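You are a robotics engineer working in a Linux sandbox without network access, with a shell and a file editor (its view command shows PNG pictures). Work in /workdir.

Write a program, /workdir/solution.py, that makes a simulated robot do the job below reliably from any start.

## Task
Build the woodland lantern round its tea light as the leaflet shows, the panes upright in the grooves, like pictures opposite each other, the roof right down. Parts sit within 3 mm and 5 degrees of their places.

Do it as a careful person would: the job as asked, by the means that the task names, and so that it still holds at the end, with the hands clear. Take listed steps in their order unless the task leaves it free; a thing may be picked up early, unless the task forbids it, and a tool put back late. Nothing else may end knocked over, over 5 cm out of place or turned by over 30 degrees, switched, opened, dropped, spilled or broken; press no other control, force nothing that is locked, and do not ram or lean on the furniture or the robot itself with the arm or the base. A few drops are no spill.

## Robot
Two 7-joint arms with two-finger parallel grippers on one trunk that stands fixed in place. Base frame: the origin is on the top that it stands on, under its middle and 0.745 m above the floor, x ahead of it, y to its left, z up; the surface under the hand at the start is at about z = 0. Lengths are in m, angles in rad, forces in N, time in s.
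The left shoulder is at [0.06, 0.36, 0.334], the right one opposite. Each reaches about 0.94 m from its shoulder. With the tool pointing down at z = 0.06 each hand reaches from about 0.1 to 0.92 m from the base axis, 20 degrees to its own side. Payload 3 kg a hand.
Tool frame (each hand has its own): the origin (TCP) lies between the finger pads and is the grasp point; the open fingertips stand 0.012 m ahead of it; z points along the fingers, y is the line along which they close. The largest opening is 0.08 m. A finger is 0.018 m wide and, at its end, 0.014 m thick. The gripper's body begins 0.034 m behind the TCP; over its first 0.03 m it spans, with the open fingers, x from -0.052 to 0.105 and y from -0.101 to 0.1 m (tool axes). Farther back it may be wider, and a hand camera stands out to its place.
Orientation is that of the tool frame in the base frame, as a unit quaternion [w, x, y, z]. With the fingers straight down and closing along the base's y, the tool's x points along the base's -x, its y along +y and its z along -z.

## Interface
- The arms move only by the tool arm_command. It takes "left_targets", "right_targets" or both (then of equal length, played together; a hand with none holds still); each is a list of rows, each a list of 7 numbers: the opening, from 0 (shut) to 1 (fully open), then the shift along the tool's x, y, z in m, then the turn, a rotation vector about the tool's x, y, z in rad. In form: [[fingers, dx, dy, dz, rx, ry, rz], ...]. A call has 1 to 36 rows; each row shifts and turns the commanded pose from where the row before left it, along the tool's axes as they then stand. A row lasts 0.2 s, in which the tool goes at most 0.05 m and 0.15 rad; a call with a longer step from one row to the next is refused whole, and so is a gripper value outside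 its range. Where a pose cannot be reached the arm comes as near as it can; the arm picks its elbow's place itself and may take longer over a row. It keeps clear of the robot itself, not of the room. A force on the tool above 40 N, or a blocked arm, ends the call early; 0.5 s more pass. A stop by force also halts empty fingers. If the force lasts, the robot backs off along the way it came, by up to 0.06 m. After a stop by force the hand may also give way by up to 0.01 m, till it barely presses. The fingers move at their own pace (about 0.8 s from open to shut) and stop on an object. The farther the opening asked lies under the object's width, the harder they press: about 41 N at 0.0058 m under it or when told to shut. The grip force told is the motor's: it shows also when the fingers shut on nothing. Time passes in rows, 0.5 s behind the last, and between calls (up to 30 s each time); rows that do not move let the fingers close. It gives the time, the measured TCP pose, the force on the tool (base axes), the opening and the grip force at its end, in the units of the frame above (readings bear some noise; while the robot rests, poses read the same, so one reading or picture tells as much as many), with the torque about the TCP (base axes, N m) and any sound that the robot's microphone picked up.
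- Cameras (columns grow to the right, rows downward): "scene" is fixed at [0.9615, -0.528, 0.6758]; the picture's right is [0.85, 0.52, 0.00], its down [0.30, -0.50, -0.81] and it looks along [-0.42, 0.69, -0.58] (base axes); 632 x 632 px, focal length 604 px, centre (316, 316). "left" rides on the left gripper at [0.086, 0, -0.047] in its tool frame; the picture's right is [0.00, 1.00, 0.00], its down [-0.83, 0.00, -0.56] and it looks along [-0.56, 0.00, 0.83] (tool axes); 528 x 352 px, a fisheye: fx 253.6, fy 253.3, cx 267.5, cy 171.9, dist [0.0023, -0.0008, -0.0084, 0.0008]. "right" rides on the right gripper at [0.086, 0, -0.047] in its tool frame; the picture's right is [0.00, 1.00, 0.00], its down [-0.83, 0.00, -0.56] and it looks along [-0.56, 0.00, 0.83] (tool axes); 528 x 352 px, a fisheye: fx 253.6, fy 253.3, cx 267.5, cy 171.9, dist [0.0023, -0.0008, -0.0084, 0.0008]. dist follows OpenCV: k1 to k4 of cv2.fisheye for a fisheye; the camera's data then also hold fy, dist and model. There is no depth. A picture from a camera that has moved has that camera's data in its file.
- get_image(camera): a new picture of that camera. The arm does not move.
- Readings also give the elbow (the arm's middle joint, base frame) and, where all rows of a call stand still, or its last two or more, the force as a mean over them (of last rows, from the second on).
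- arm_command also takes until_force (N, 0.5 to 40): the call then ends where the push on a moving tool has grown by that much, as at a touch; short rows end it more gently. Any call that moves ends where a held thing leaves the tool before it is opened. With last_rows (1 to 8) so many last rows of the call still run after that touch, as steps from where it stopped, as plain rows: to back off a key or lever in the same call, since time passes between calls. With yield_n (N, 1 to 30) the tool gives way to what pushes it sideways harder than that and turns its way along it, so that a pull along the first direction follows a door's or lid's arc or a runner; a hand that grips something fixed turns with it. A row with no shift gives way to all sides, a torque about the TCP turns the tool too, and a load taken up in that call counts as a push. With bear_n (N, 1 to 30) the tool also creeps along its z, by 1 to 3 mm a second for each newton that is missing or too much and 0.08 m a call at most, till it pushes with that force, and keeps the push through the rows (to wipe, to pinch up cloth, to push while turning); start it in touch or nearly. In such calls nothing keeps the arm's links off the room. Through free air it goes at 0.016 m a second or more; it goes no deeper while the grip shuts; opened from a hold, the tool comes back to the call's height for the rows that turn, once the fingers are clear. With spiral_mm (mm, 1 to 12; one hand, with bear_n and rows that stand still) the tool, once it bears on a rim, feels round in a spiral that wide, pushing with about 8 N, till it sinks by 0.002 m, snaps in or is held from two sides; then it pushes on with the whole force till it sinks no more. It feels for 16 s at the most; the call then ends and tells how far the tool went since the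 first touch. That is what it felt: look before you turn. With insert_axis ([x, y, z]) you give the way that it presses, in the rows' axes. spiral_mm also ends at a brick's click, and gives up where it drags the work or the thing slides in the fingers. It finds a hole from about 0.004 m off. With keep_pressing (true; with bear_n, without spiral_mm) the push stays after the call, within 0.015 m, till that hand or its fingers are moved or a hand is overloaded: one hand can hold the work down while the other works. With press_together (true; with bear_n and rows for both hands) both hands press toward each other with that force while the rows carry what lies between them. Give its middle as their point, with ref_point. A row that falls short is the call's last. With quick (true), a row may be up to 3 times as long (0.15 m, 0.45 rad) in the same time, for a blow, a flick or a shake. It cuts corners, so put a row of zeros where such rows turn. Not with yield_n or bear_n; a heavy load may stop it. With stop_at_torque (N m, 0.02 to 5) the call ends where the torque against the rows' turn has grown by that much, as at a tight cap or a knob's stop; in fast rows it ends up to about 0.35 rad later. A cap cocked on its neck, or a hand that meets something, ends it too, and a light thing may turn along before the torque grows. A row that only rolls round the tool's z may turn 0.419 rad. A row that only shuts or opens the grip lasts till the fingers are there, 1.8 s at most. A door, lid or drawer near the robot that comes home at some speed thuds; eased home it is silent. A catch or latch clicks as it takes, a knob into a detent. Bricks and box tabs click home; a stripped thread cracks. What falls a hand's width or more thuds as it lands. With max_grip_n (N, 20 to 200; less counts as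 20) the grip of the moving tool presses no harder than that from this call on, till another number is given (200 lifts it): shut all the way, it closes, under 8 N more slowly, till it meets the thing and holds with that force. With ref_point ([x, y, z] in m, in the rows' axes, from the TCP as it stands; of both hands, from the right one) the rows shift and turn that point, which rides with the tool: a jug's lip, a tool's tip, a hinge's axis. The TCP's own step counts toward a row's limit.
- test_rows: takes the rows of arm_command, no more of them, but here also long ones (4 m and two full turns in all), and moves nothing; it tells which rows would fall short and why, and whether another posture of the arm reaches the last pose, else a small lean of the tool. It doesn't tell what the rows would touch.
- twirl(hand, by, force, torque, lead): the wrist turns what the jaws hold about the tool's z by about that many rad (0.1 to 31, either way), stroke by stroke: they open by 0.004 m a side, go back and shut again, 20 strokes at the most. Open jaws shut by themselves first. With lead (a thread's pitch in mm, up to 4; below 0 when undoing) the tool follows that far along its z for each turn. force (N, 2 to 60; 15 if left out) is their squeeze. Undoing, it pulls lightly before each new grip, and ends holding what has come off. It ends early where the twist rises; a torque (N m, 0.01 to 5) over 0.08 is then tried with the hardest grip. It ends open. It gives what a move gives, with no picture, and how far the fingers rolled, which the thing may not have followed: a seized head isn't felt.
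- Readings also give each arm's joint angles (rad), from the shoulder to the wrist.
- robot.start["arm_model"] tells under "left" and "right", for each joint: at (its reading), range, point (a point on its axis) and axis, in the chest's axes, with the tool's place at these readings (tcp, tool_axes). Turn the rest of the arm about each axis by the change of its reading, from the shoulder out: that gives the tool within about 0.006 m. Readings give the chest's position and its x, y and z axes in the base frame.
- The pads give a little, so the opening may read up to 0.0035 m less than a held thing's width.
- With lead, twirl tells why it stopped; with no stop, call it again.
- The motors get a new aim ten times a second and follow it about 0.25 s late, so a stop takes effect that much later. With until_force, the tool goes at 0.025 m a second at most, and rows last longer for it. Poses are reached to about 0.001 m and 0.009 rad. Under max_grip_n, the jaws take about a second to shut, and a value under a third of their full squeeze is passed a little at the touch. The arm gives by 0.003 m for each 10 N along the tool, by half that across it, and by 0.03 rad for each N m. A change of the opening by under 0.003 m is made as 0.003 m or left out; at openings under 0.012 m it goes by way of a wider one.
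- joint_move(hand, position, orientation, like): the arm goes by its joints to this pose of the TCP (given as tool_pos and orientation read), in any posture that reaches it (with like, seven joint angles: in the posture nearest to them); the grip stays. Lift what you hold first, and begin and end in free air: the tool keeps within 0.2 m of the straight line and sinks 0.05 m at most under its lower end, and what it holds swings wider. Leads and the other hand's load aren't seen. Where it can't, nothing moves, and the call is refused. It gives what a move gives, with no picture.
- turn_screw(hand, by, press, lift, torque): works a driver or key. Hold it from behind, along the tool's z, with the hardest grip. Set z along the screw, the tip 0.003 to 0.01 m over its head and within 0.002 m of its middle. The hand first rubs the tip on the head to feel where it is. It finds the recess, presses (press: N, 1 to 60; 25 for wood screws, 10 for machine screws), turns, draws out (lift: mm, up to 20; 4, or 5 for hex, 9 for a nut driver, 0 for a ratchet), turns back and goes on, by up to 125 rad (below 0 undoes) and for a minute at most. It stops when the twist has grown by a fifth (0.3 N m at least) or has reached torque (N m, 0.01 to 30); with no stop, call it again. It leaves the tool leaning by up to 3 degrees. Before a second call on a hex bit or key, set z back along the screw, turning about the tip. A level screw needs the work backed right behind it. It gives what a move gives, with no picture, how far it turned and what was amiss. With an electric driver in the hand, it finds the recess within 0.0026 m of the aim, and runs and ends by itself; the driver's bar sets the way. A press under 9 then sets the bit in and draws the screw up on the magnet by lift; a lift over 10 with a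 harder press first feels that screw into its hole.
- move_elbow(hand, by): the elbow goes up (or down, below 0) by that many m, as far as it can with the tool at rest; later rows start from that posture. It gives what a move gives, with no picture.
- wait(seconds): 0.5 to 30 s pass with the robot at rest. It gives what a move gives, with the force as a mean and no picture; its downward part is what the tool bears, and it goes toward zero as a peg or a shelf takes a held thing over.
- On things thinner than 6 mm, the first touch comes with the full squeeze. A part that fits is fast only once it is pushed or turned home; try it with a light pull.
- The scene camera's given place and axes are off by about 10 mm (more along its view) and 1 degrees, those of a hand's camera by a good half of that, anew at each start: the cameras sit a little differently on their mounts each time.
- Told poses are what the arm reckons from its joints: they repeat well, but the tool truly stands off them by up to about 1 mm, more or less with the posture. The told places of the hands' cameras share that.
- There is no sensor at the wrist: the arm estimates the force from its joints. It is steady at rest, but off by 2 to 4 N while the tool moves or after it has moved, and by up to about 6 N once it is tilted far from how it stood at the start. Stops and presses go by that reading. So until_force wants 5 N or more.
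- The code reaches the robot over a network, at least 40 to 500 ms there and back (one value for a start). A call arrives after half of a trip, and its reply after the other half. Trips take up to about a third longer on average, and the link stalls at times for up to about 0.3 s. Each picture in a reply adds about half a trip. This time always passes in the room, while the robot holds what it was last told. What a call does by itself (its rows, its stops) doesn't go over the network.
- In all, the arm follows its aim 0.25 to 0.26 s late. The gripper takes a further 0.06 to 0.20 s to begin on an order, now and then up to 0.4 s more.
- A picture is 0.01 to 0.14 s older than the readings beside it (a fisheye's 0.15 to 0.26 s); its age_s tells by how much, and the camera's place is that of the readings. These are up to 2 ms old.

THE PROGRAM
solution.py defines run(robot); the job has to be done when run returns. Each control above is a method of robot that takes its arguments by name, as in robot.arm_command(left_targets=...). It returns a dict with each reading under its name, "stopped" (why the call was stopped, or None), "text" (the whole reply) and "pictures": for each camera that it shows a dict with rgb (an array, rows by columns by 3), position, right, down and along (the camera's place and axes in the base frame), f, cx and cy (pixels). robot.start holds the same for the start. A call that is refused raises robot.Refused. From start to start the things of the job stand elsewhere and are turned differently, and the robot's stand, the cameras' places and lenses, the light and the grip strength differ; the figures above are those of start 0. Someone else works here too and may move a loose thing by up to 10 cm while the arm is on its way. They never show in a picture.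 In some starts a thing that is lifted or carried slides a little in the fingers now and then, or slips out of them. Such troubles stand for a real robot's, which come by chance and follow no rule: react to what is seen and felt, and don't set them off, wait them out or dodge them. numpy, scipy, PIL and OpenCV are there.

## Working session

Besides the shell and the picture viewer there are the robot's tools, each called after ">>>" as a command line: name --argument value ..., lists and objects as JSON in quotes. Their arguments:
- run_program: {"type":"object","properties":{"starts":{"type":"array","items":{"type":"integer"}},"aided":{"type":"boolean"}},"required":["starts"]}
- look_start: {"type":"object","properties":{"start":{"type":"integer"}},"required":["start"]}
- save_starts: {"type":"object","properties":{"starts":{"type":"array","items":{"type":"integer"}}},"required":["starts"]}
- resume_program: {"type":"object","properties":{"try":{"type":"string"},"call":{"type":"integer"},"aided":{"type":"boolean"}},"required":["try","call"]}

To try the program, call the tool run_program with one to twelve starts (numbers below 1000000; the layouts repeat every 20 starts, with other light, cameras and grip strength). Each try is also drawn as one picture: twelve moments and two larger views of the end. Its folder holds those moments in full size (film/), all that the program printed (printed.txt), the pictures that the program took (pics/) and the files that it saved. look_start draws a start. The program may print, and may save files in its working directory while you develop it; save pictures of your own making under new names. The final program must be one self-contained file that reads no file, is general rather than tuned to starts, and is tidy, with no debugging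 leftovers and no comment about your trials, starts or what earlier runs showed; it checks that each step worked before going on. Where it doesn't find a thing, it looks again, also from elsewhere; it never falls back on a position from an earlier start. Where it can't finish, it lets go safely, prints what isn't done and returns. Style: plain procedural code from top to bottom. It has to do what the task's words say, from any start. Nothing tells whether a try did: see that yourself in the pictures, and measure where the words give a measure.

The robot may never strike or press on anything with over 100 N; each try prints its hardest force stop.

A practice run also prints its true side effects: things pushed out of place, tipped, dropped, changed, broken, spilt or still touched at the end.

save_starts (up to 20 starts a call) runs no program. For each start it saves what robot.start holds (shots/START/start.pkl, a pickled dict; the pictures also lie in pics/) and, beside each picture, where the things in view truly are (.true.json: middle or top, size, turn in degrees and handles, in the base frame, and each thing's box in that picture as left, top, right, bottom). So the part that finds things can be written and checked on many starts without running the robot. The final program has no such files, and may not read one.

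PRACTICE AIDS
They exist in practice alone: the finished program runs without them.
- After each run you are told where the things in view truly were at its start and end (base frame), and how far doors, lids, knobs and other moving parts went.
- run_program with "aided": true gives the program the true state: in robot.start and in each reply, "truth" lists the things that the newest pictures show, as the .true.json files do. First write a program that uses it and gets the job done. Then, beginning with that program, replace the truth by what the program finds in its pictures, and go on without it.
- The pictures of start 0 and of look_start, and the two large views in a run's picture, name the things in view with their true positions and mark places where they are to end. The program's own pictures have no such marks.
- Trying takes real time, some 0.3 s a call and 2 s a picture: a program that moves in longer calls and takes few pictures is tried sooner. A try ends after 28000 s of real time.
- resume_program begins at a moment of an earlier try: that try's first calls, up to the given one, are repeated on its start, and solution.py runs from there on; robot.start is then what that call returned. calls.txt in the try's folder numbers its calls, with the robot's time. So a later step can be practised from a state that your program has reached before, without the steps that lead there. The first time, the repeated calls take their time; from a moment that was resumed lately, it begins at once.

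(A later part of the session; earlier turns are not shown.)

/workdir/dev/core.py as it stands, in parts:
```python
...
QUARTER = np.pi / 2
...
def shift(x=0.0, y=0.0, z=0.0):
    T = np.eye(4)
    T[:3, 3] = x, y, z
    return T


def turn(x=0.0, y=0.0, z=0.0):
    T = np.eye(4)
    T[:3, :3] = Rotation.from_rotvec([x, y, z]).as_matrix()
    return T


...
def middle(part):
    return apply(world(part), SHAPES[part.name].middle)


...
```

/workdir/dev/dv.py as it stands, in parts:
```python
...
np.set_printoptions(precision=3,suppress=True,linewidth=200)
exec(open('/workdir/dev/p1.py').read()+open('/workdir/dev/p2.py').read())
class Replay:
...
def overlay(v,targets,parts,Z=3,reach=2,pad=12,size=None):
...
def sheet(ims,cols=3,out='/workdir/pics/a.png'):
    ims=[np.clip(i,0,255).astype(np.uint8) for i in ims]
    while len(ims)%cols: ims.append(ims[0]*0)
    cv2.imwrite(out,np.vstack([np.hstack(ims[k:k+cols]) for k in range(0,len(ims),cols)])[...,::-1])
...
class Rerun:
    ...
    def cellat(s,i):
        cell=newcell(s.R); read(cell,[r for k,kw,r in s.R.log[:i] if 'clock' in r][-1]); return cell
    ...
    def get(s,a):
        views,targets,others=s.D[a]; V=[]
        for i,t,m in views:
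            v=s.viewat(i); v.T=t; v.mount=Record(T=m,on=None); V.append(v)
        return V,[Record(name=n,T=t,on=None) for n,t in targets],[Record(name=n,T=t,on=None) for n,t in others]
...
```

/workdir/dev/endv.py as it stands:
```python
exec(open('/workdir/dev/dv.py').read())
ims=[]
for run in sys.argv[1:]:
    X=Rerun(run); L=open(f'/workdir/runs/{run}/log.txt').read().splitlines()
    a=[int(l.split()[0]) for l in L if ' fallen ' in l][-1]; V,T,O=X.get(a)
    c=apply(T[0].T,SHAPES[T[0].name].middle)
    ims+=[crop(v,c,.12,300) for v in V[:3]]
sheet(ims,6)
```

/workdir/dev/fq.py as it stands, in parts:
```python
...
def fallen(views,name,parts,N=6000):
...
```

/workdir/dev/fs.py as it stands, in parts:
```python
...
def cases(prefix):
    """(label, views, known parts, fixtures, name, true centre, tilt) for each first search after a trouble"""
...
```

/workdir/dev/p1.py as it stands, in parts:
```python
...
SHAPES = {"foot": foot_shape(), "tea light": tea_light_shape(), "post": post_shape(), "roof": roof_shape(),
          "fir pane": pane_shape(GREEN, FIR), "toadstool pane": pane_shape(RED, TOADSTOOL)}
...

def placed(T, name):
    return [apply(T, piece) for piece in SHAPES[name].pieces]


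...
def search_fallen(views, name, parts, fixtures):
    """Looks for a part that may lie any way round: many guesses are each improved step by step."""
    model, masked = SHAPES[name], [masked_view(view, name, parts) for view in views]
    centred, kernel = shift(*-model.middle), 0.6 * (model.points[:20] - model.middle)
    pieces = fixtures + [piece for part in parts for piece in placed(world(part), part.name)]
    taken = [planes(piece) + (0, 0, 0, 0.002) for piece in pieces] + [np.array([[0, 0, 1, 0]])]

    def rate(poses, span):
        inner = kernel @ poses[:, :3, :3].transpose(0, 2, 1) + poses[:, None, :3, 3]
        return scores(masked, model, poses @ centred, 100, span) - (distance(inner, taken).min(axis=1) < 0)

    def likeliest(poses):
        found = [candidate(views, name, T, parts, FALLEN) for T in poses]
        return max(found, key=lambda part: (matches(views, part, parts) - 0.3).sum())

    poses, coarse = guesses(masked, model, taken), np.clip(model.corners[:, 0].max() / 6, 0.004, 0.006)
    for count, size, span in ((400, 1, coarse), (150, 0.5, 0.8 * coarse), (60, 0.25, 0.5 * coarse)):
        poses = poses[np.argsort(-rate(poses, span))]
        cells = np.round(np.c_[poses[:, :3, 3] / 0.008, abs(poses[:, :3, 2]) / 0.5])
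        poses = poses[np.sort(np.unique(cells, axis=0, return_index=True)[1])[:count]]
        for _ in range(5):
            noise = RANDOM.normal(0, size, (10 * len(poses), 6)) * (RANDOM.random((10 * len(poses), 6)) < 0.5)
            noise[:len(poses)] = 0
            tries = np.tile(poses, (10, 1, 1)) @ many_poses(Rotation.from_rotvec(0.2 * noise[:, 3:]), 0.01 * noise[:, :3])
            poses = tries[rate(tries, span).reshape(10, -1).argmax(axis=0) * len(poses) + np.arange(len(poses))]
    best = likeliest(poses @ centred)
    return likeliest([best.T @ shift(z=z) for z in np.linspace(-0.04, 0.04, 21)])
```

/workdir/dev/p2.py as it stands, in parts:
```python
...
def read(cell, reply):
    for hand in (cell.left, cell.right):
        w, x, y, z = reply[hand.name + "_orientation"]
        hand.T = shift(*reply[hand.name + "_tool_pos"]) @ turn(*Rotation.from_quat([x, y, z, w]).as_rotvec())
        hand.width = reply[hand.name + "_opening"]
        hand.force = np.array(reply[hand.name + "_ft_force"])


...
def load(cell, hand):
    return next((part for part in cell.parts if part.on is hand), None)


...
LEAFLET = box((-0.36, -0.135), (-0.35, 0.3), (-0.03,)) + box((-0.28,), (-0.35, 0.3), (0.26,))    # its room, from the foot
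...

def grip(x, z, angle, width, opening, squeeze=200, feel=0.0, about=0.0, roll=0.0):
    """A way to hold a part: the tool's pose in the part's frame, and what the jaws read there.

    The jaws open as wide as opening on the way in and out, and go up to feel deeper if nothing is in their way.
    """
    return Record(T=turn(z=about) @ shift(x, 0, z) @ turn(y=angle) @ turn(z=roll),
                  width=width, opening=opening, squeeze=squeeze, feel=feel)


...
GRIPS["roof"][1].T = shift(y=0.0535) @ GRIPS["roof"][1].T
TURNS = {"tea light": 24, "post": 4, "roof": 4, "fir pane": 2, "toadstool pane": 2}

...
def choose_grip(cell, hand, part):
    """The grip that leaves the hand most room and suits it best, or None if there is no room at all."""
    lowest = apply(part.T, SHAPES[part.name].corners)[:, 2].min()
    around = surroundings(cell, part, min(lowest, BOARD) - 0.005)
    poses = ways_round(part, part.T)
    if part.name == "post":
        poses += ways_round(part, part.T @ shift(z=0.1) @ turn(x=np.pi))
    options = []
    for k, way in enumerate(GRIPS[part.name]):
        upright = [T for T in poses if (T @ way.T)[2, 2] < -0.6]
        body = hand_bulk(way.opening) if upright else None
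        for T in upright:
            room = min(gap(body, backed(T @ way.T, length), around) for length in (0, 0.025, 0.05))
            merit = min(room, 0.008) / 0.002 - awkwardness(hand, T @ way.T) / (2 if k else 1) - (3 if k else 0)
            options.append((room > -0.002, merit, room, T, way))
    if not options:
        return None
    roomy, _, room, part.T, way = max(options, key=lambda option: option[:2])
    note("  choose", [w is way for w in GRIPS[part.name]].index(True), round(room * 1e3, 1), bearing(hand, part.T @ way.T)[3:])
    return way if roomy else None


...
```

>>> run_program --starts '[64,65,66,67]' --aided true

```text
start 64: the program ran to its end; ended at 431 s after 260 calls; force stops 0; side effects: none; picture: runs/019_start64/film.png
truly, at the start (base frame, m): electric tea light middle [0.665, 0.186, 0.028], turned -130.0 degrees; grooved post middle [0.41, 0.146, 0.059], turned 90.0 degrees; grooved post middle [0.41, 0.192, 0.059], turned 90.0 degrees; grooved post middle [0.41, 0.238, 0.059], turned 90.0 degrees; grooved post middle [0.41, 0.284, 0.059], turned 90.0 degrees; fir pane middle [0.415, -0.165, 0.05], turned 90.0 degrees; toadstool pane middle [0.415, -0.27, 0.05], turned 90.0 degrees; toadstool pane middle [0.51, -0.165, 0.05], turned 90.0 degrees; fir pane middle [0.51, -0.27, 0.05], turned 90.0 degrees; lantern roof middle [0.557, 0.344, 0.036], turned -151.0 degrees; lantern foot middle [0.49, 0.0, 0.019], turned 90.0 degrees; lantern kit board middle [0.525, 0.0, 0.012], turned 90.0 degrees; lantern leaflet middle [0.241, 0.041, 0.133], turned 89.0 degrees
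truly, at the end (base frame, m): electric tea light middle [0.668, 0.187, 0.028], turned -130.0 degrees; grooved post middle [0.45, -0.041, 0.065], turned -180.0 degrees; grooved post middle [0.45, 0.039, 0.065], turned -180.0 degrees; grooved post middle [0.53, -0.04, 0.065], turned -180.0 degrees; grooved post middle [0.53, 0.04, 0.065], turned 90.0 degrees; fir pane middle [0.415, -0.165, 0.05], turned 90.0 degrees; toadstool pane middle [0.415, -0.27, 0.05], turned 90.0 degrees; toadstool pane middle [0.51, -0.165, 0.05], turned 90.0 degrees; fir pane middle [0.51, -0.27, 0.05], turned 90.0 degrees; lantern roof middle [0.49, 0.0, 0.135], turned -180.0 degrees; lantern leaflet middle [0.241, 0.041, 0.133], turned 89.0 degrees; lantern foot middle [0.49, 0.0, 0.019], turned 90.0 degrees; lantern kit board middle [0.525, 0.0, 0.012], turned 90.0 degrees
259   gauge [1. 1. 0.76 0.5 ] seat [0. 0.1 -0.2 3.1 -0.2 -0.9]
261 done
 calls 261 cpu 68

start 65: the program ran to its end; ended at 861 s after 380 calls; force stops 0; side effects: wl light on the floor; picture: runs/019_start65/film.png
truly, at the start (base frame, m): electric tea light middle [0.695, 0.136, 0.028], turned -99.0 degrees; grooved post middle [0.46, 0.096, 0.059], turned 90.0 degrees; grooved post middle [0.46, 0.142, 0.059], turned 90.0 degrees; grooved post middle [0.46, 0.188, 0.059], turned 90.0 degrees; grooved post middle [0.46, 0.234, 0.059], turned 90.0 degrees; fir pane middle [0.465, -0.215, 0.05], turned 90.0 degrees; toadstool pane middle [0.465, -0.32, 0.05], turned 90.0 degrees; toadstool pane middle [0.56, -0.215, 0.05], turned 90.0 degrees; fir pane middle [0.56, -0.32, 0.05], turned 90.0 degrees; lantern roof middle [0.576, 0.208, 0.036], turned -91.0 degrees; lantern leaflet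 middle [0.297, -0.173, 0.133], turned 91.0 degrees; lantern foot middle [0.54, -0.05, 0.019], turned 90.0 degrees; lantern kit board middle [0.575, -0.05, 0.012], turned 90.0 degrees
truly, at the end (base frame, m): grooved post middle [0.46, 0.096, 0.059], turned 90.0 degrees; grooved post middle [0.46, 0.142, 0.059], turned 90.0 degrees; grooved post middle [0.46, 0.188, 0.059], turned 90.0 degrees; grooved post middle [0.46, 0.234, 0.059], turned 90.0 degrees; fir pane middle [0.465, -0.215, 0.05], turned 90.0 degrees; toadstool pane middle [0.465, -0.32, 0.05], turned 90.0 degrees; toadstool pane middle [0.56, -0.215, 0.05], turned 90.0 degrees; fir pane middle [0.56, -0.32, 0.05], turned 90.0 degrees; lantern roof middle [0.576, 0.208, 0.036], turned -91.0 degrees; lantern leaflet middle [0.297, -0.173, 0.133], turned 91.0 degrees; lantern foot middle [0.54, -0.05, 0.019], turned 90.0 degrees; lantern kit board middle [0.575, -0.05, 0.012], turned 90.0 degrees
375 TROUBLE it was not found
Stopped: it was not found. Not built in: tea light.
 calls 381 cpu 194

start 66: the program ran to its end; ended at 1220 s after 514 calls; force stops 0; side effects: none; picture: runs/019_start66/film.png
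truly, at the start (base frame, m): electric tea light middle [0.68, 0.186, 0.028], turned 48.0 degrees; grooved post middle [0.46, 0.246, 0.059], turned 90.0 degrees; grooved post middle [0.46, 0.292, 0.059], turned 90.0 degrees; grooved post middle [0.46, 0.338, 0.059], turned 90.0 degrees; grooved post middle [0.46, 0.384, 0.059], turned 90.0 degrees; fir pane middle [0.465, -0.065, 0.05], turned 90.0 degrees; toadstool pane middle [0.465, -0.17, 0.05], turned 90.0 degrees; toadstool pane middle [0.56, -0.065, 0.05], turned 90.0 degrees; fir pane middle [0.56, -0.17, 0.05], turned 90.0 degrees; lantern roof middle [0.573, 0.351, 0.036], turned -30.0 degrees; lantern foot middle [0.54, 0.1, 0.019], turned 90.0 degrees; lantern leaflet middle [0.279, 0.064, 0.133], turned 92.0 degrees; lantern kit board middle [0.575, 0.1, 0.012], turned 90.0 degrees
truly, at the end (base frame, m): electric tea light middle [0.543, 0.076, 0.048], turned -165.0 degrees; grooved post middle [0.46, 0.246, 0.059], turned 90.0 degrees; grooved post middle [0.46, 0.292, 0.059], turned 90.0 degrees; grooved post middle [0.46, 0.338, 0.059], turned 90.0 degrees; grooved post middle [0.46, 0.384, 0.059], turned 90.0 degrees; fir pane middle [0.465, -0.065, 0.05], turned 90.0 degrees; toadstool pane middle [0.465, -0.17, 0.05], turned 90.0 degrees; toadstool pane middle [0.56, -0.065, 0.05], turned 90.0 degrees; fir pane middle [0.56, -0.17, 0.05], turned 90.0 degrees; lantern roof middle [0.573, 0.351, 0.036], turned -30.0 degrees; lantern foot middle [0.54, 0.1, 0.019], turned 90.0 degrees; lantern kit board middle [0.575, 0.1, 0.012], turned 90.0 degrees; lantern leaflet middle [0.279, 0.064, 0.133], turned 92.0 degrees
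Stopped: there is no room to grip it. Not built in: tea light.
515   off aim right [12.5 -86.5 -83.2 50.1 413.7 5. ] [-0.1 -1.1 0.4]
 calls 515 cpu 226

start 67: the program ran to its end; ended at 1165 s after 510 calls; force stops 0; side effects: none; picture: runs/019_start67/film.png
truly, at the start (base frame, m): electric tea light middle [0.651, 0.213, 0.028], turned -156.0 degrees; grooved post middle [0.41, 0.196, 0.059], turned 90.0 degrees; grooved post middle [0.41, 0.242, 0.059], turned 90.0 degrees; grooved post middle [0.41, 0.288, 0.059], turned 90.0 degrees; grooved post middle [0.41, 0.334, 0.059], turned 90.0 degrees; fir pane middle [0.415, -0.115, 0.05], turned 90.0 degrees; toadstool pane middle [0.415, -0.22, 0.05], turned 90.0 degrees; toadstool pane middle [0.51, -0.115, 0.05], turned 90.0 degrees; fir pane middle [0.51, -0.22, 0.05], turned 90.0 degrees; lantern roof middle [0.513, 0.277, 0.036], turned 16.0 degrees; lantern foot middle [0.49, 0.05, 0.019], turned 90.0 degrees; lantern kit board middle [0.525, 0.05, 0.012], turned 90.0 degrees; lantern leaflet middle [0.244, 0.038, 0.133], turned 93.0 degrees
truly, at the end (base frame, m): electric tea light middle [0.651, 0.213, 0.028], turned -156.0 degrees; grooved post middle [0.45, 0.01, 0.065], turned -180.0 degrees; grooved post middle [0.45, 0.09, 0.065], turned -179.0 degrees; grooved post middle [0.531, 0.011, 0.065], turned -179.0 degrees; grooved post middle [0.53, 0.091, 0.065], turned 91.0 degrees; fir pane middle [0.415, -0.115, 0.05], turned 90.0 degrees; toadstool pane middle [0.415, -0.22, 0.05], turned 90.0 degrees; toadstool pane middle [0.51, -0.115, 0.05], turned 90.0 degrees; fir pane middle [0.51, -0.22, 0.05], turned 90.0 degrees; lantern roof middle [0.534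, 0.178, 0.034], turned 2.0 degrees; lantern foot middle [0.49, 0.051, 0.019], turned 91.0 degrees; lantern kit board middle [0.525, 0.05, 0.012], turned 90.0 degrees; lantern leaflet middle [0.244, 0.038, 0.133], turned 93.0 degrees
505 TROUBLE there is no room to grip it
Stopped: there is no room to grip it. Not built in: roof.
 calls 511 cpu 446
```

```bash
cd /workdir; for s in 64 66 67; do echo == $s; grep -v -E "kept|stock" runs/019_start$s/log.txt | sed -n '/injected/,$p' | cut -c1-140 | head -$((s==64?10:32)); done; python3 dev/endv.py 019_start64 019_start67
```

```text
== 64
195 TROUBLE injected tip
217   fallen roof 0.85 [611.6 143.3 33.4] tilt 140
217 roof left
217   choose 1 28.3 [0.7 0.06 0.09]
219   look 0.91 [612.9 126.7 55.5]
222   feel False [0.5 1. 3.5 0.4 -0.8 -0.6] [0.8 2.3 3.8]
223   grip 0.009 [0.9 0.9 4.5 0.4 -0.1 -2.5] [1.2 2.5 2.3]
224   pass 0.026471545598867132 [-1.6 -0. -0.5] [1.6 -0. 0.5]
229   seen [np.float64(0.85), np.float64(0.67)] 0.030002180096466356
231   look 0.64 [608.7 20. 199.6]
== 66
 69 TROUBLE injected tip
 91   fallen tea light 0.59 [635.1 235. 27.7] tilt 93
 91 tea light left
 91   choose 1 -1.0 [-0.4 0.3 -1.5]
 93   look 0.94 [636.7 256.9 30.2]
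 96   grip 0.0365 [-0.6 -0.4 0.2 -3.2 5.6 -1.8] [2.1 1.4 1.3]
 97   pass 0.0037057713659400596 [-1. 0. -1.6] [1. 0. 0.5]
102   slide? -78 98/180 58/178 [0.2 3.  1.3 267.3 -169.6 0.4]
102   seen [np.float64(0.53), np.float64(0.55)] 0.0036502379432411455
104   look 0.53 [660.4 109.6 188.9]
107   grip 0.0365 [-0.9 0. -0.5 -0.8 -1.1 2.1] [0.6 -0.9 0. ]
113   slide? -58 56/167 41/195 [3.7 -0.1 -13.6 -0.6 309.8 0. ]
113   gauge [0.79 0.97 0.31 0.39] seat [-0.7 -1.4 34.1 -1.7 -1.1 6.6] hand [-2.1 0. -1.8 0.3 -1.8 0. ]
113 TROUBLE it is not seen in the hand
118   lower 23.0 True [0.2 -1.1 0.7] [661.6 99.1 48.9]
137   fallen tea light 0.81 [632.7 113.7 28.5] tilt 90
137 tea light left
137   choose 1 -8.9 [0.42 -0.45 -0.01]
137   drag 19 576
140   lower 25.0 True [-1.3 -0.1 0.5] [633.2 113. 57.7]
141   dragged [30. 0. 0.] None [1.1 0.7 0.8] [0.5 0.3 0.6 -1.4 7.1 0.5]
141 TROUBLE there is no room to grip it
163   fallen tea light 0.68 [670.8 143.7 34.6] tilt 51
163 tea light left
163   choose 0 11.7 [-0.8 0.3 1.2]
165   look 0.64 [665.9 132.2 25.4]
168   grip 0.0363 [-0.7 0.2 0.3 1.1 3.2 2.4] [2.6 2.2 -0.8]
173   slide? -33 61/169 27/134 [7.9 -0.6 11.8 0.5 -82. -0. ]
173   gauge [0.75 0.92 0.36 0.38] seat [2.6 -0.6 32.3 -0.8 -44.9 5.1] hand [2.5 0.2 -2.3 -0.3 -42.8 -0. ]
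173 TROUBLE it is not seen in the hand
178   lower 23.0 False [1.6 1.3 1.8] [671.4 147.7 38. ]
197   fallen tea light 0.74 [667.9 130.5 24.1] tilt 127
== 67
175 TROUBLE injected tip
197   fallen roof 0.64 [534.3 177.5 33.7] tilt 139
197 roof left
197   choose 1 -24.5 [0.7 0. -1.5]
197   drag 18 452
197 TROUBLE there is no room to grip it
219   fallen roof 0.7 [534.3 178. 32.9] tilt 140
219 roof left
219   choose 1 -23.2 [0.7 0. -1.5]
219   drag 18 449
219 TROUBLE there is no room to grip it
241   fallen roof 0.74 [534.3 178.6 33.5] tilt 139
241 roof left
241   choose 1 -23.1 [0.7 0. -1.5]
241   drag 18 454
241 TROUBLE there is no room to grip it
263   fallen roof 0.65 [534.2 178.5 33.8] tilt 139
263 roof left
263   choose 1 -24.6 [0.7 0. -1.5]
263   drag 18 454
263 TROUBLE there is no room to grip it
285   fallen roof 0.63 [534.5 178.6 34.2] tilt 139
285 roof left
285   choose 1 -25.1 [0.7 0. -1.5]
285   drag 18 454
285 TROUBLE there is no room to grip it
307   fallen roof 0.69 [534.3 177.9 32.9] tilt 140
307 roof left
307   choose 1 -23.8 [0.7 0. -1.5]
307   drag 18 448
307 TROUBLE there is no room to grip it
329   fallen roof 0.72 [534.1 178.6 34.1] tilt 139
```

View /workdir/pics/a.png

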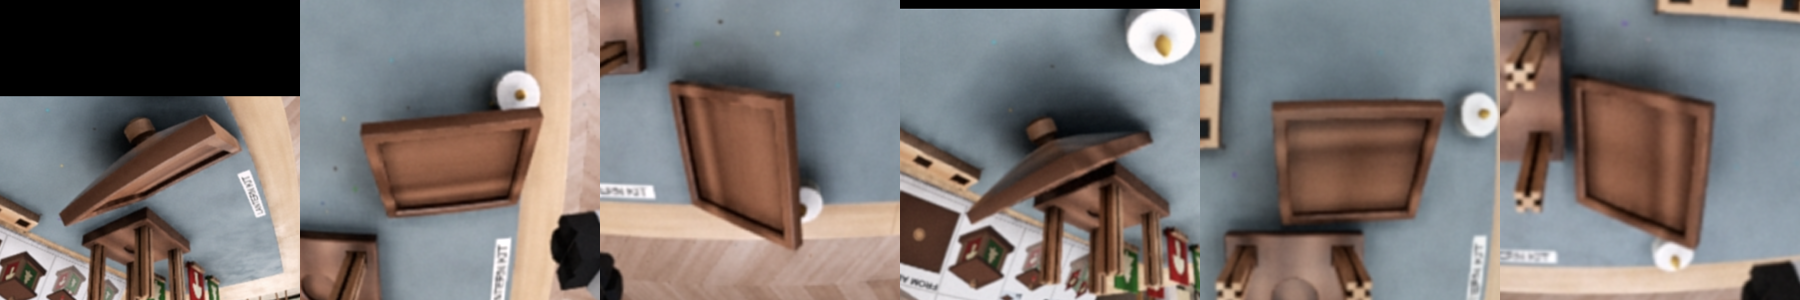

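```bash
cd /workdir && python3 - <<'EOF'
s=open('dev/p2.py').read()
def rep(a,b,n=1):
    global s
    assert s.count(a)==n,(a,s.count(a)); s=s.replace(a,b)
a=s.index('def grip(x, z'); b=s.index('TURNS = {')
s=s[:a]+'''def grip(point, angle, width, opening, squeeze=200, feel=0.0, about=0.0, roll=0.0):
    """A way to hold a part: the tool's pose in the part's frame, and what the jaws read there.

    The jaws open as wide as opening on the way in and out, and go up to feel deeper if nothing is in their way.
    """
    return Record(T=turn(z=about) @ shift(*point) @ turn(y=angle) @ turn(z=roll),
                  width=width, opening=opening, squeeze=squeeze, feel=feel)


# A part is set in with its first grip, from above; the others are for picking it up when it has fallen.
PANE_GRIPS = ([grip((0, 0, 0.066), np.pi, 0.003, 0.018)]
              + [grip((x, 0, 0.014), 0, 0.003, 0.018, roll=roll) for x in (-0.02, 0, 0.02) for roll in (0, np.pi)]
              + [grip((-0.022, 0, z), QUARTER, 0.003, 0.018) for z in (0.014, 0.028)]
              + [grip((-0.012, 0, z), QUARTER, 0.072, 0.08, 20, 0.005, QUARTER) for z in (0.012, 0.022, 0.032)])
POST_GRIPS = ([grip((0, 0, 0.084), np.pi, 0.016, 0.028)]
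              + [grip((-0.008, 0, z), QUARTER + lean, 0.016, 0.028, feel=0.005)
                 for z in (0.015, 0.03, 0.045) for lean in (-0.6, -0.3, 0, 0.3)])
ROOF_GRIPS = ([grip((0, 0, 0.047), np.pi, 0.021, 0.044)]
              + [grip((x, 0.0535, -0.008), lean, 0.009, 0.024, feel=0.004, roll=roll)
                 for x in (-0.025, 0, 0.025) for lean in (-0.6, -0.3, 0, 0.3, 0.6) for roll in (0, np.pi)])
TEA_LIGHT_GRIPS = [grip((0, 0, 0.021), np.pi, 0.0365, 0.05, 20),
                   grip((-0.007, 0, 0.005), QUARTER - 0.48, 0.0365, 0.054, 20)]
GRIPS = {"tea light": TEA_LIGHT_GRIPS, "post": POST_GRIPS, "roof": ROOF_GRIPS,
         "fir pane": PANE_GRIPS, "toadstool pane": PANE_GRIPS}
'''+s[b:]
open('dev/p2.py','w').write(s)
EOF
cat > dev/t8.py <<'EOF'
exec(open('/workdir/dev/dv.py').read())
def note(*a,**k): print(*[x.round(1) if isinstance(x,np.ndarray) else x for x in a])
for run,a in (('019_start67',197),('019_start64',217)):
    X=Rerun(run); V,T,O=X.get(a); cell=X.cellat(a); cell.parts=[o for o in O if o.name not in('roof','tea light')]+T; cell.fixtures=[O[0].T[:3,3]+LEAFLET]; choose_grip(cell,cell.left,T[0])
X=Rerun('019_start66'); ims=[]
for a in (102,104,113):
    V,T,O=X.get(a); t=[t for t in T if t.name=='tea light'][0]
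    for v in V: ims.append(overlay(v,[t],T+O,Z=4,size=(300,300),pad=25)); print(a,[(q['centre'],q['tilt']) for q in v.truth if 'tea' in q['name']],middle(t),np.degrees(np.arccos(t.T[2,2])))
sheet(ims,5)
EOF
python3 dev/t8.py
```

```text
  choose 10 14.8 [ 0.1  0.  -1.5]
  choose 1 28.8 [ 0.1  0.  -1.5]
102 [([0.661, 0.111, 0.189], 123)] [0.661 0.096 0.199] 57.6335130192496
102 [([0.661, 0.11, 0.19], 123)] [0.661 0.096 0.199] 57.6335130192496
104 [([0.661, 0.11, 0.189], 123)] [0.661 0.094 0.199] 56.202493229778604
113 [([0.541, 0.1, 0.057], 179)] [0.54  0.099 0.076] 0.1220258539112014
113 [([0.541, 0.1, 0.057], 179)] [0.54  0.099 0.076] 0.1220258539112014
```

View /workdir/pics/a.png

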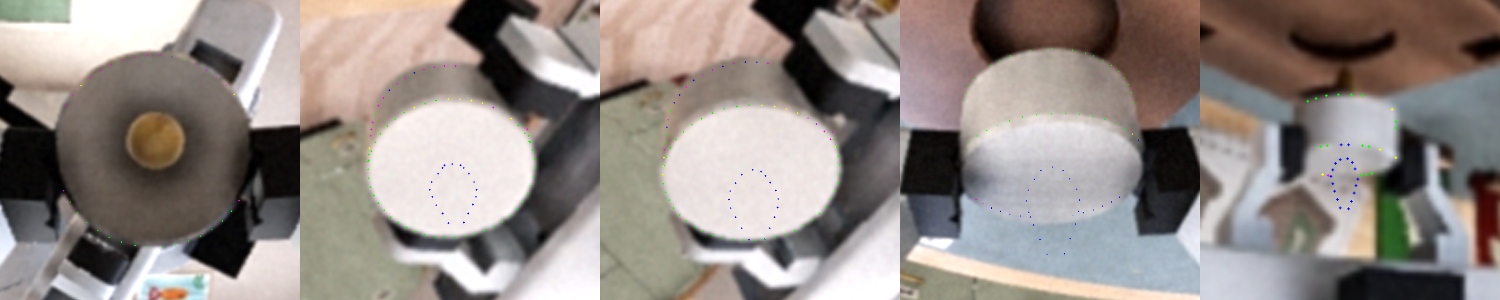

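```bash
cd /workdir && python3 - <<'EOF'
s=open('dev/p1.py').read()
def rep(a,b,n=1):
    global s
    assert s.count(a)==n,(a,s.count(a)); s=s.replace(a,b)
rep('''    best = likeliest(poses @ centred)
    return likeliest([best.T @ shift(z=z) for z in np.linspace(-0.04, 0.04, 21)])''','''    best = likeliest(poses @ centred).T
    return likeliest([T @ shift(z=z) for T in (best, upside_down(best, name)) for z in np.linspace(-0.04, 0.04, 21)])''')
rep('''def placed(T, name):''','''def upside_down(T, name):
    return T @ shift(*2 * SHAPES[name].middle) @ turn(x=np.pi)


def placed(T, name):''')
open('dev/p1.py','w').write(s)
s=open('dev/p2.py').read()
rep("part.T @ shift(z=0.1) @ turn(x=np.pi)","upside_down(part.T, part.name)")
open('dev/p2.py','w').write(s)
EOF
cat > dev/t8.py <<'EOF'
exec(open('/workdir/dev/fs.py').read())
def err(p,c): return f'{p.share:.2f}/{norm(middle(p)-c)*1e3:.0f}'
n=0
for lab,V,O,fx,name,c,tilt in cases(sys.argv[1]):
    if name=='tea light' and c[2]>0: print(lab,c,tilt,*[err(search_fallen(V,name,O,fx),c) for k in range(2)],flush=True); n+=1
    if n>=8: break
EOF
export OMP_NUM_THREADS=1; timeout 500 python3 dev/t8.py '018_start6[56]' & timeout 500 python3 dev/t8.py 019_start66; wait
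```

```text
018_start65:67 [0.638 0.107 0.028] 90 0.47/9 0.77/2
019_start66:91 [0.636 0.253 0.028] 90 0.82/1 0.86/1
018_start65:108 [ 0.617 -0.007  0.028] 90 0.80/1 0.79/1
019_start66:137 [0.633 0.114 0.028] 90 0.37/9 0.34/12
018_start66:67 [0.633 0.256 0.028] 90 0.79/0 0.36/14
019_start66:163 [0.666 0.133 0.022] 134 0.68/17 0.76/3
018_start66:110 [0.396 0.217 0.019] 0 0.93/1 0.96/1
019_start66:437 [0.543 0.076 0.048] 90 0.87/1 0.90/1
```

```bash
cd /workdir && grep -H "off aim" runs/01[0-7]*/log.txt runs/019*/log.txt | sed 's/runs.//; s/.log.txt//' | cut -c1-120 | tail -32; grep -v -E "kept|stock" runs/019_start66/log.txt | tail -22 | cut -c1-130
```

```text
019_start66:372   off aim right [23. -83. -60.2 48.5 401. 21.1] [-0.8 -1.5 -0.9]
019_start66:380   off aim right [27.2 117.9 -10.8 -295. -195.1 194.5] [-0.3 0.3 1.7]
019_start66:386   off aim right [22.8 -83.6 -59.8 54.3 399.1 23.7] [0.1 -0.8 0.5]
019_start66:400   off aim right [28.1 117.6 -10.2 -293.6 -200.5 192.2] [-0.6 -0.9 0.3]
019_start66:402   off aim right [93.9 38.3 13.3 -354.8 51.6 -175.8] [-0.1 0.1 -1.1]
019_start66:404   off aim right [37.1 -86.4 -36.6 56.5 394.7 21.8] [1.1 -0.5 1.1]
019_start66:406   off aim right [23.1 -83.9 -59.9 54.5 397.2 21.7] [0.3 -1.3 1.5]
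019_start66:414   off aim right [27.7 118.2 -10. -298.1 -196.3 193.5] [-0.4 -0.3 0.8]
019_start66:418   off aim right [23.1 -82.6 -60.1 56.1 405.4 25.9] [-0.6 -0.1 0.5]
019_start66:430   off aim right [28.3 118.3 -9.9 -295.7 -196.8 194.6] [0.8 -0.1 1.2]
019_start66:432   off aim right [99.6 54.5 5.9 -352. 61.9 -181. ] [1.2 -0.7 -0.3]
019_start66:434   off aim right [53.9 -88.5 -42.8 54.1 405.4 25.7] [-0.1 -1. -0.5]
019_start66:436   off aim right [23. -82.8 -60.3 52.1 405.4 25.5] [0.2 0.4 -1.4]
019_start66:438   off aim right [-73.4 -122.1 -9.1 367.2 61.1 -158.6] [0.7 -0.4 0.5]
019_start66:445   off aim right [22.6 -83.6 -60.2 56.1 399.1 25.9] [0.6 -0.4 0.6]
019_start66:454   off aim right [28.2 118.4 -10.2 -297.6 -197.9 198. ] [0. 1.1 1.1]
019_start66:456   off aim right [99.2 54.1 5.9 -354.2 60.5 -178.6] [0.2 -0.3 -1.1]
019_start66:458   off aim right [53.2 -88.3 -43.3 56.1 399.1 25.9] [-0.7 -1.3 1. ]
019_start66:460   off aim right [22.7 -82.8 -60.5 56.3 397.2 23.9] [0.7 -1.3 1.7]
019_start66:462   off aim right [-86. -112.1 -18.4 375.3 42.2 -145. ] [1.8 -0.2 0.8]
019_start66:469   off aim right [21.1 -82.7 -67.9 54.5 399.1 21.7] [1.1 -1. 1.4]
019_start66:478   off aim right [26.2 115.6 -16.5 -296.7 -194.3 195. ] [0.1 -0.9 0. ]
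019_start66:480   off aim right [83.9 55.9 37.3 -352.1 59.2 -181.1] [0.2 -0.3 0.2]
019_start66:482   off aim right [47.7 -89.6 -8.3 57.7 399.1 30.1] [0.4 -2.2 1.7]
019_start66:484   off aim right [20.6 -81.9 -67.5 57.9 399.1 28.1] [1.2 0.2 -0.1]
019_start66:486   off aim right [-100.4 -99.7 -36.2 376.9 38.9 -171.9] [1.2 -0.9 0.2]
019_start66:493   off aim right [11.6 -86.9 -83.8 49.5 413.7 11. ] [0. -0.2 0.4]
019_start66:502   off aim right [24.4 109.2 -31.1 -309.4 -207.6 189.1] [1.5 -1.5 1.1]
019_start66:504   off aim right [104.7 26.7 -4.3 -357.9 58.2 -198.7] [0.2 -1. 1.7]
019_start66:506   off aim right [28.2 -88.9 -59.9 51.9 413.7 7.2] [0.6 -1.7 0.5]
019_start66:508   off aim right [11.8 -86.8 -83.1 51.9 413.7 7.2] [0.5 1.3 0.6]
019_start66:515   off aim right [12.5 -86.5 -83.2 50.1 413.7 5. ] [-0.1 -1.1 0.4]
478   off aim right [26.2 115.6 -16.5 -296.7 -194.3 195. ] [0.1 -0.9 0. ]
480   off aim right [83.9 55.9 37.3 -352.1 59.2 -181.1] [0.2 -0.3 0.2]
482   off aim right [47.7 -89.6 -8.3 57.7 399.1 30.1] [0.4 -2.2 1.7]
484   off aim right [20.6 -81.9 -67.5 57.9 399.1 28.1] [1.2 0.2 -0.1]
485   fallen tea light 0.7 [548.5 58.7 48.3] tilt 92
485 tea light right
485   choose 1 8.9 [-0.4 -0.2 -1.4]
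486   off aim right [-100.4 -99.7 -36.2 376.9 38.9 -171.9] [1.2 -0.9 0.2]
487   look 0.31 [544.1 76.6 49.1]
487 TROUBLE it is not where it was seen
493   off aim right [11.6 -86.9 -83.8 49.5 413.7 11. ] [0. -0.2 0.4]
502   off aim right [24.4 109.2 -31.1 -309.4 -207.6 189.1] [1.5 -1.5 1.1]
504   off aim right [104.7 26.7 -4.3 -357.9 58.2 -198.7] [0.2 -1. 1.7]
506   off aim right [28.2 -88.9 -59.9 51.9 413.7 7.2] [0.6 -1.7 0.5]
508   off aim right [11.8 -86.8 -83.1 51.9 413.7 7.2] [0.5 1.3 0.6]
509   fallen tea light 0.97 [543.5 75.5 47.7] tilt 92
509 tea light right
509   choose 1 -9.2 [0.3 0.7 1.7]
509   drag 25 529
509 TROUBLE there is no room to grip it
Stopped: there is no room to grip it. Not built in: tea light.
515   off aim right [12.5 -86.5 -83.2 50.1 413.7 5. ] [-0.1 -1.1 0.4]
```

```bash
cd /workdir && grep -v -E "kept|stock" runs/019_start66/log.txt | grep -m1 -B8 "off aim" | cut -c1-130; python3 - <<'EOF'
import pickle,glob,re,collections
c=collections.Counter()
for run in ['019_start66','018_start65','018_start66','017_start61']:
    L=pickle.load(open(f'runs/{run}/log.pkl','rb')); n=0
    for i,(k,kw,r) in enumerate(L):
        if k=='arm_command':
            for key in r:
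                if not re.match(r'(left|right)_|clock|chest|text|pictures|stopped',key): c[key]+=1; print(run,i,key,str(r[key])[:260]) if c[key]<4 else 0
print(c)
EOF
```

```text
173 TROUBLE it is not seen in the hand
178   lower 23.0 False [1.6 1.3 1.8] [671.4 147.7 38. ]
197   fallen tea light 0.74 [667.9 130.5 24.1] tilt 127
197 tea light left
197   choose 1 15.5 [0.2 0.1 -1.9]
199   look 1.0 [672.8 146.1 36.2]
202   grip 0.0365 [-0.1 0.4 0.2 -2.6 -3.9 -0.2] [2.2 0.1 0.1]
203   pass 0.0037057713659400596 [-1. 0. -1.6] [1. 0. 0.5]
204   off aim right [68.7 21.4 -63.3 344.5 210.4 234.3] [-0.1 -1.3 -0.1]
019_start66 1 left joints allow a turn about the tool's z of [3.84, -1.92]
019_start66 1 truth [{'name': 'electric tea light', 'centre': [0.68, 0.186, 0.028], 'size': [0.037, 0.037, 0.037], 'yaw': 48.0, 'tilt': 0, 'foot_top_z': [0.009, 0.046]}, {'name': 'grooved post', 'centre': [0.46, 0.246, 0.059], 'size': [0.016, 0.016, 0.1], 'yaw': 90.0, 'tilt': 0, 
019_start66 2 right joints allow a turn about the tool's z of [1.92, -3.84]
019_start66 2 truth [{'name': 'electric tea light', 'centre': [0.68, 0.186, 0.028], 'size': [0.037, 0.037, 0.037], 'yaw': 48.0, 'tilt': 0, 'foot_top_z': [0.009, 0.046]}, {'name': 'grooved post', 'centre': [0.46, 0.246, 0.059], 'size': [0.016, 0.016, 0.1], 'yaw': 90.0, 'tilt': 0, 
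019_start66 5 right joints allow a turn about the tool's z of [1.745, -4.014]
019_start66 5 truth [{'name': 'electric tea light', 'centre': [0.68, 0.186, 0.028], 'size': [0.037, 0.037, 0.037], 'yaw': 48.0, 'tilt': 0, 'foot_top_z': [0.009, 0.046]}, {'name': 'grooved post', 'centre': [0.46, 0.246, 0.059], 'size': [0.016, 0.016, 0.1], 'yaw': 90.0, 'tilt': 0, 
019_start66 6 left joints allow a turn about the tool's z of [5.411, -0.873]
019_start66 8 left joints allow a turn about the tool's z of [4.712, -1.571]
019_start66 20 right joints allow a turn about the tool's z of [1.047, -5.585]
019_start66 203 right hand out of reach, approached as far as the arm can row 8 (row 8: the arm would meet the other arm; short by 0.006 m and 0.035 rad)
019_start66 231 right hand out of reach, approached as far as the arm can row 12 (row 12: joint 1 at its end (1 is at the shoulder); short by 0.003 m and 0.105 rad)
019_start66 265 right hand out of reach, approached as far as the arm can row 10 (row 10: joint 1 at its end (1 is at the shoulder); short by 0.01 m and 0.052 rad)
018_start65 81 left hand out of reach, approached as far as the arm can row 11 (row 11: the arm is stretched; short by 0.005 m and 0.105 rad)
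018_start65 82 left hand out of reach, approached as far as the arm can row 2 (row 2: joint 3 at its end (1 is at the shoulder); short by 0.003 m and 0.0 rad)
018_start65 83 heard thud
018_start65 84 left hand out of reach, approached as far as the arm can row 1 (row 1: the arm is stretched; short by 0.013 m and 0.0 rad)
018_start65 85 stops so far 1, the hardest at 40 N
018_start65 86 stops so far 1, the hardest at 40 N
018_start65 87 stops so far 1, the hardest at 40 N
018_start65 124 the left wrist leant on something, up to 31 N 
018_start65 125 the left wrist leant on something, up to 9 N 
018_start65 128 the left wrist leant on something, up to 32 N 
018_start65 129 the left wrist leant on something, up to 5 N 
018_start65 132 the left wrist leant on something, up to 25 N 
018_start65 136 the left wrist leant on something, up to 56 N 
018_start65 140 the left wrist leant on something, up to 32 N 
018_start65 144 the left wrist leant on something, up to 43 N 
018_start65 152 the left wrist leant on something, up to 66 N 
018_start65 156 the left wrist leant on something, up to 77 N 
018_start65 160 the left wrist leant on something, up to 32 N 
018_start65 161 the left wrist leant on something, up to 10 N 
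018_start65 162 the left wrist leant on something, up to 7 N 
018_start65 163 the left wrist leant on something, up to 5 N 
018_start65 165 the left wrist leant on something, up to 6 N 
018_start65 166 the left wrist leant on something, up to 5 N 
018_start65 168 the left wrist leant on something, up to 29 N 
018_start65 172 the left wrist leant on something, up to 26 N 
018_start66 85 heard thud
Counter({'truth': 990, "left joints allow a turn about the tool's z of": 556, "right joints allow a turn about the tool's z of": 434, 'stops so far': 266, 'left hand out of reach, approached as far as the arm can': 7, 'right hand out of reach, approached as far as the arm can': 5, 'the left wrist leant on something, up to 32 N': 4, 'the left wrist leant on something, up to 5 N': 4, 'heard': 2, 'the left wrist leant on something, up to 31 N': 1, 'the left wrist leant on something, up to 9 N': 1, 'the left wrist leant on something, up to 25 N': 1, 'the left wrist leant on something, up to 56 N': 1, 'the left wrist leant on something, up to 43 N': 1, 'the left wrist leant on something, up to 66 N': 1, 'the left wrist leant on something, up to 77 N': 1, 'the left wrist leant on something, up to 10 N': 1, 'the left wrist leant on something, up to 7 N': 1, 'the left wrist leant on something, up to 6 N': 1, 'the left wrist leant on something, up to 29 N': 1, 'the left wrist leant on something, up to 26 N': 1})
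```

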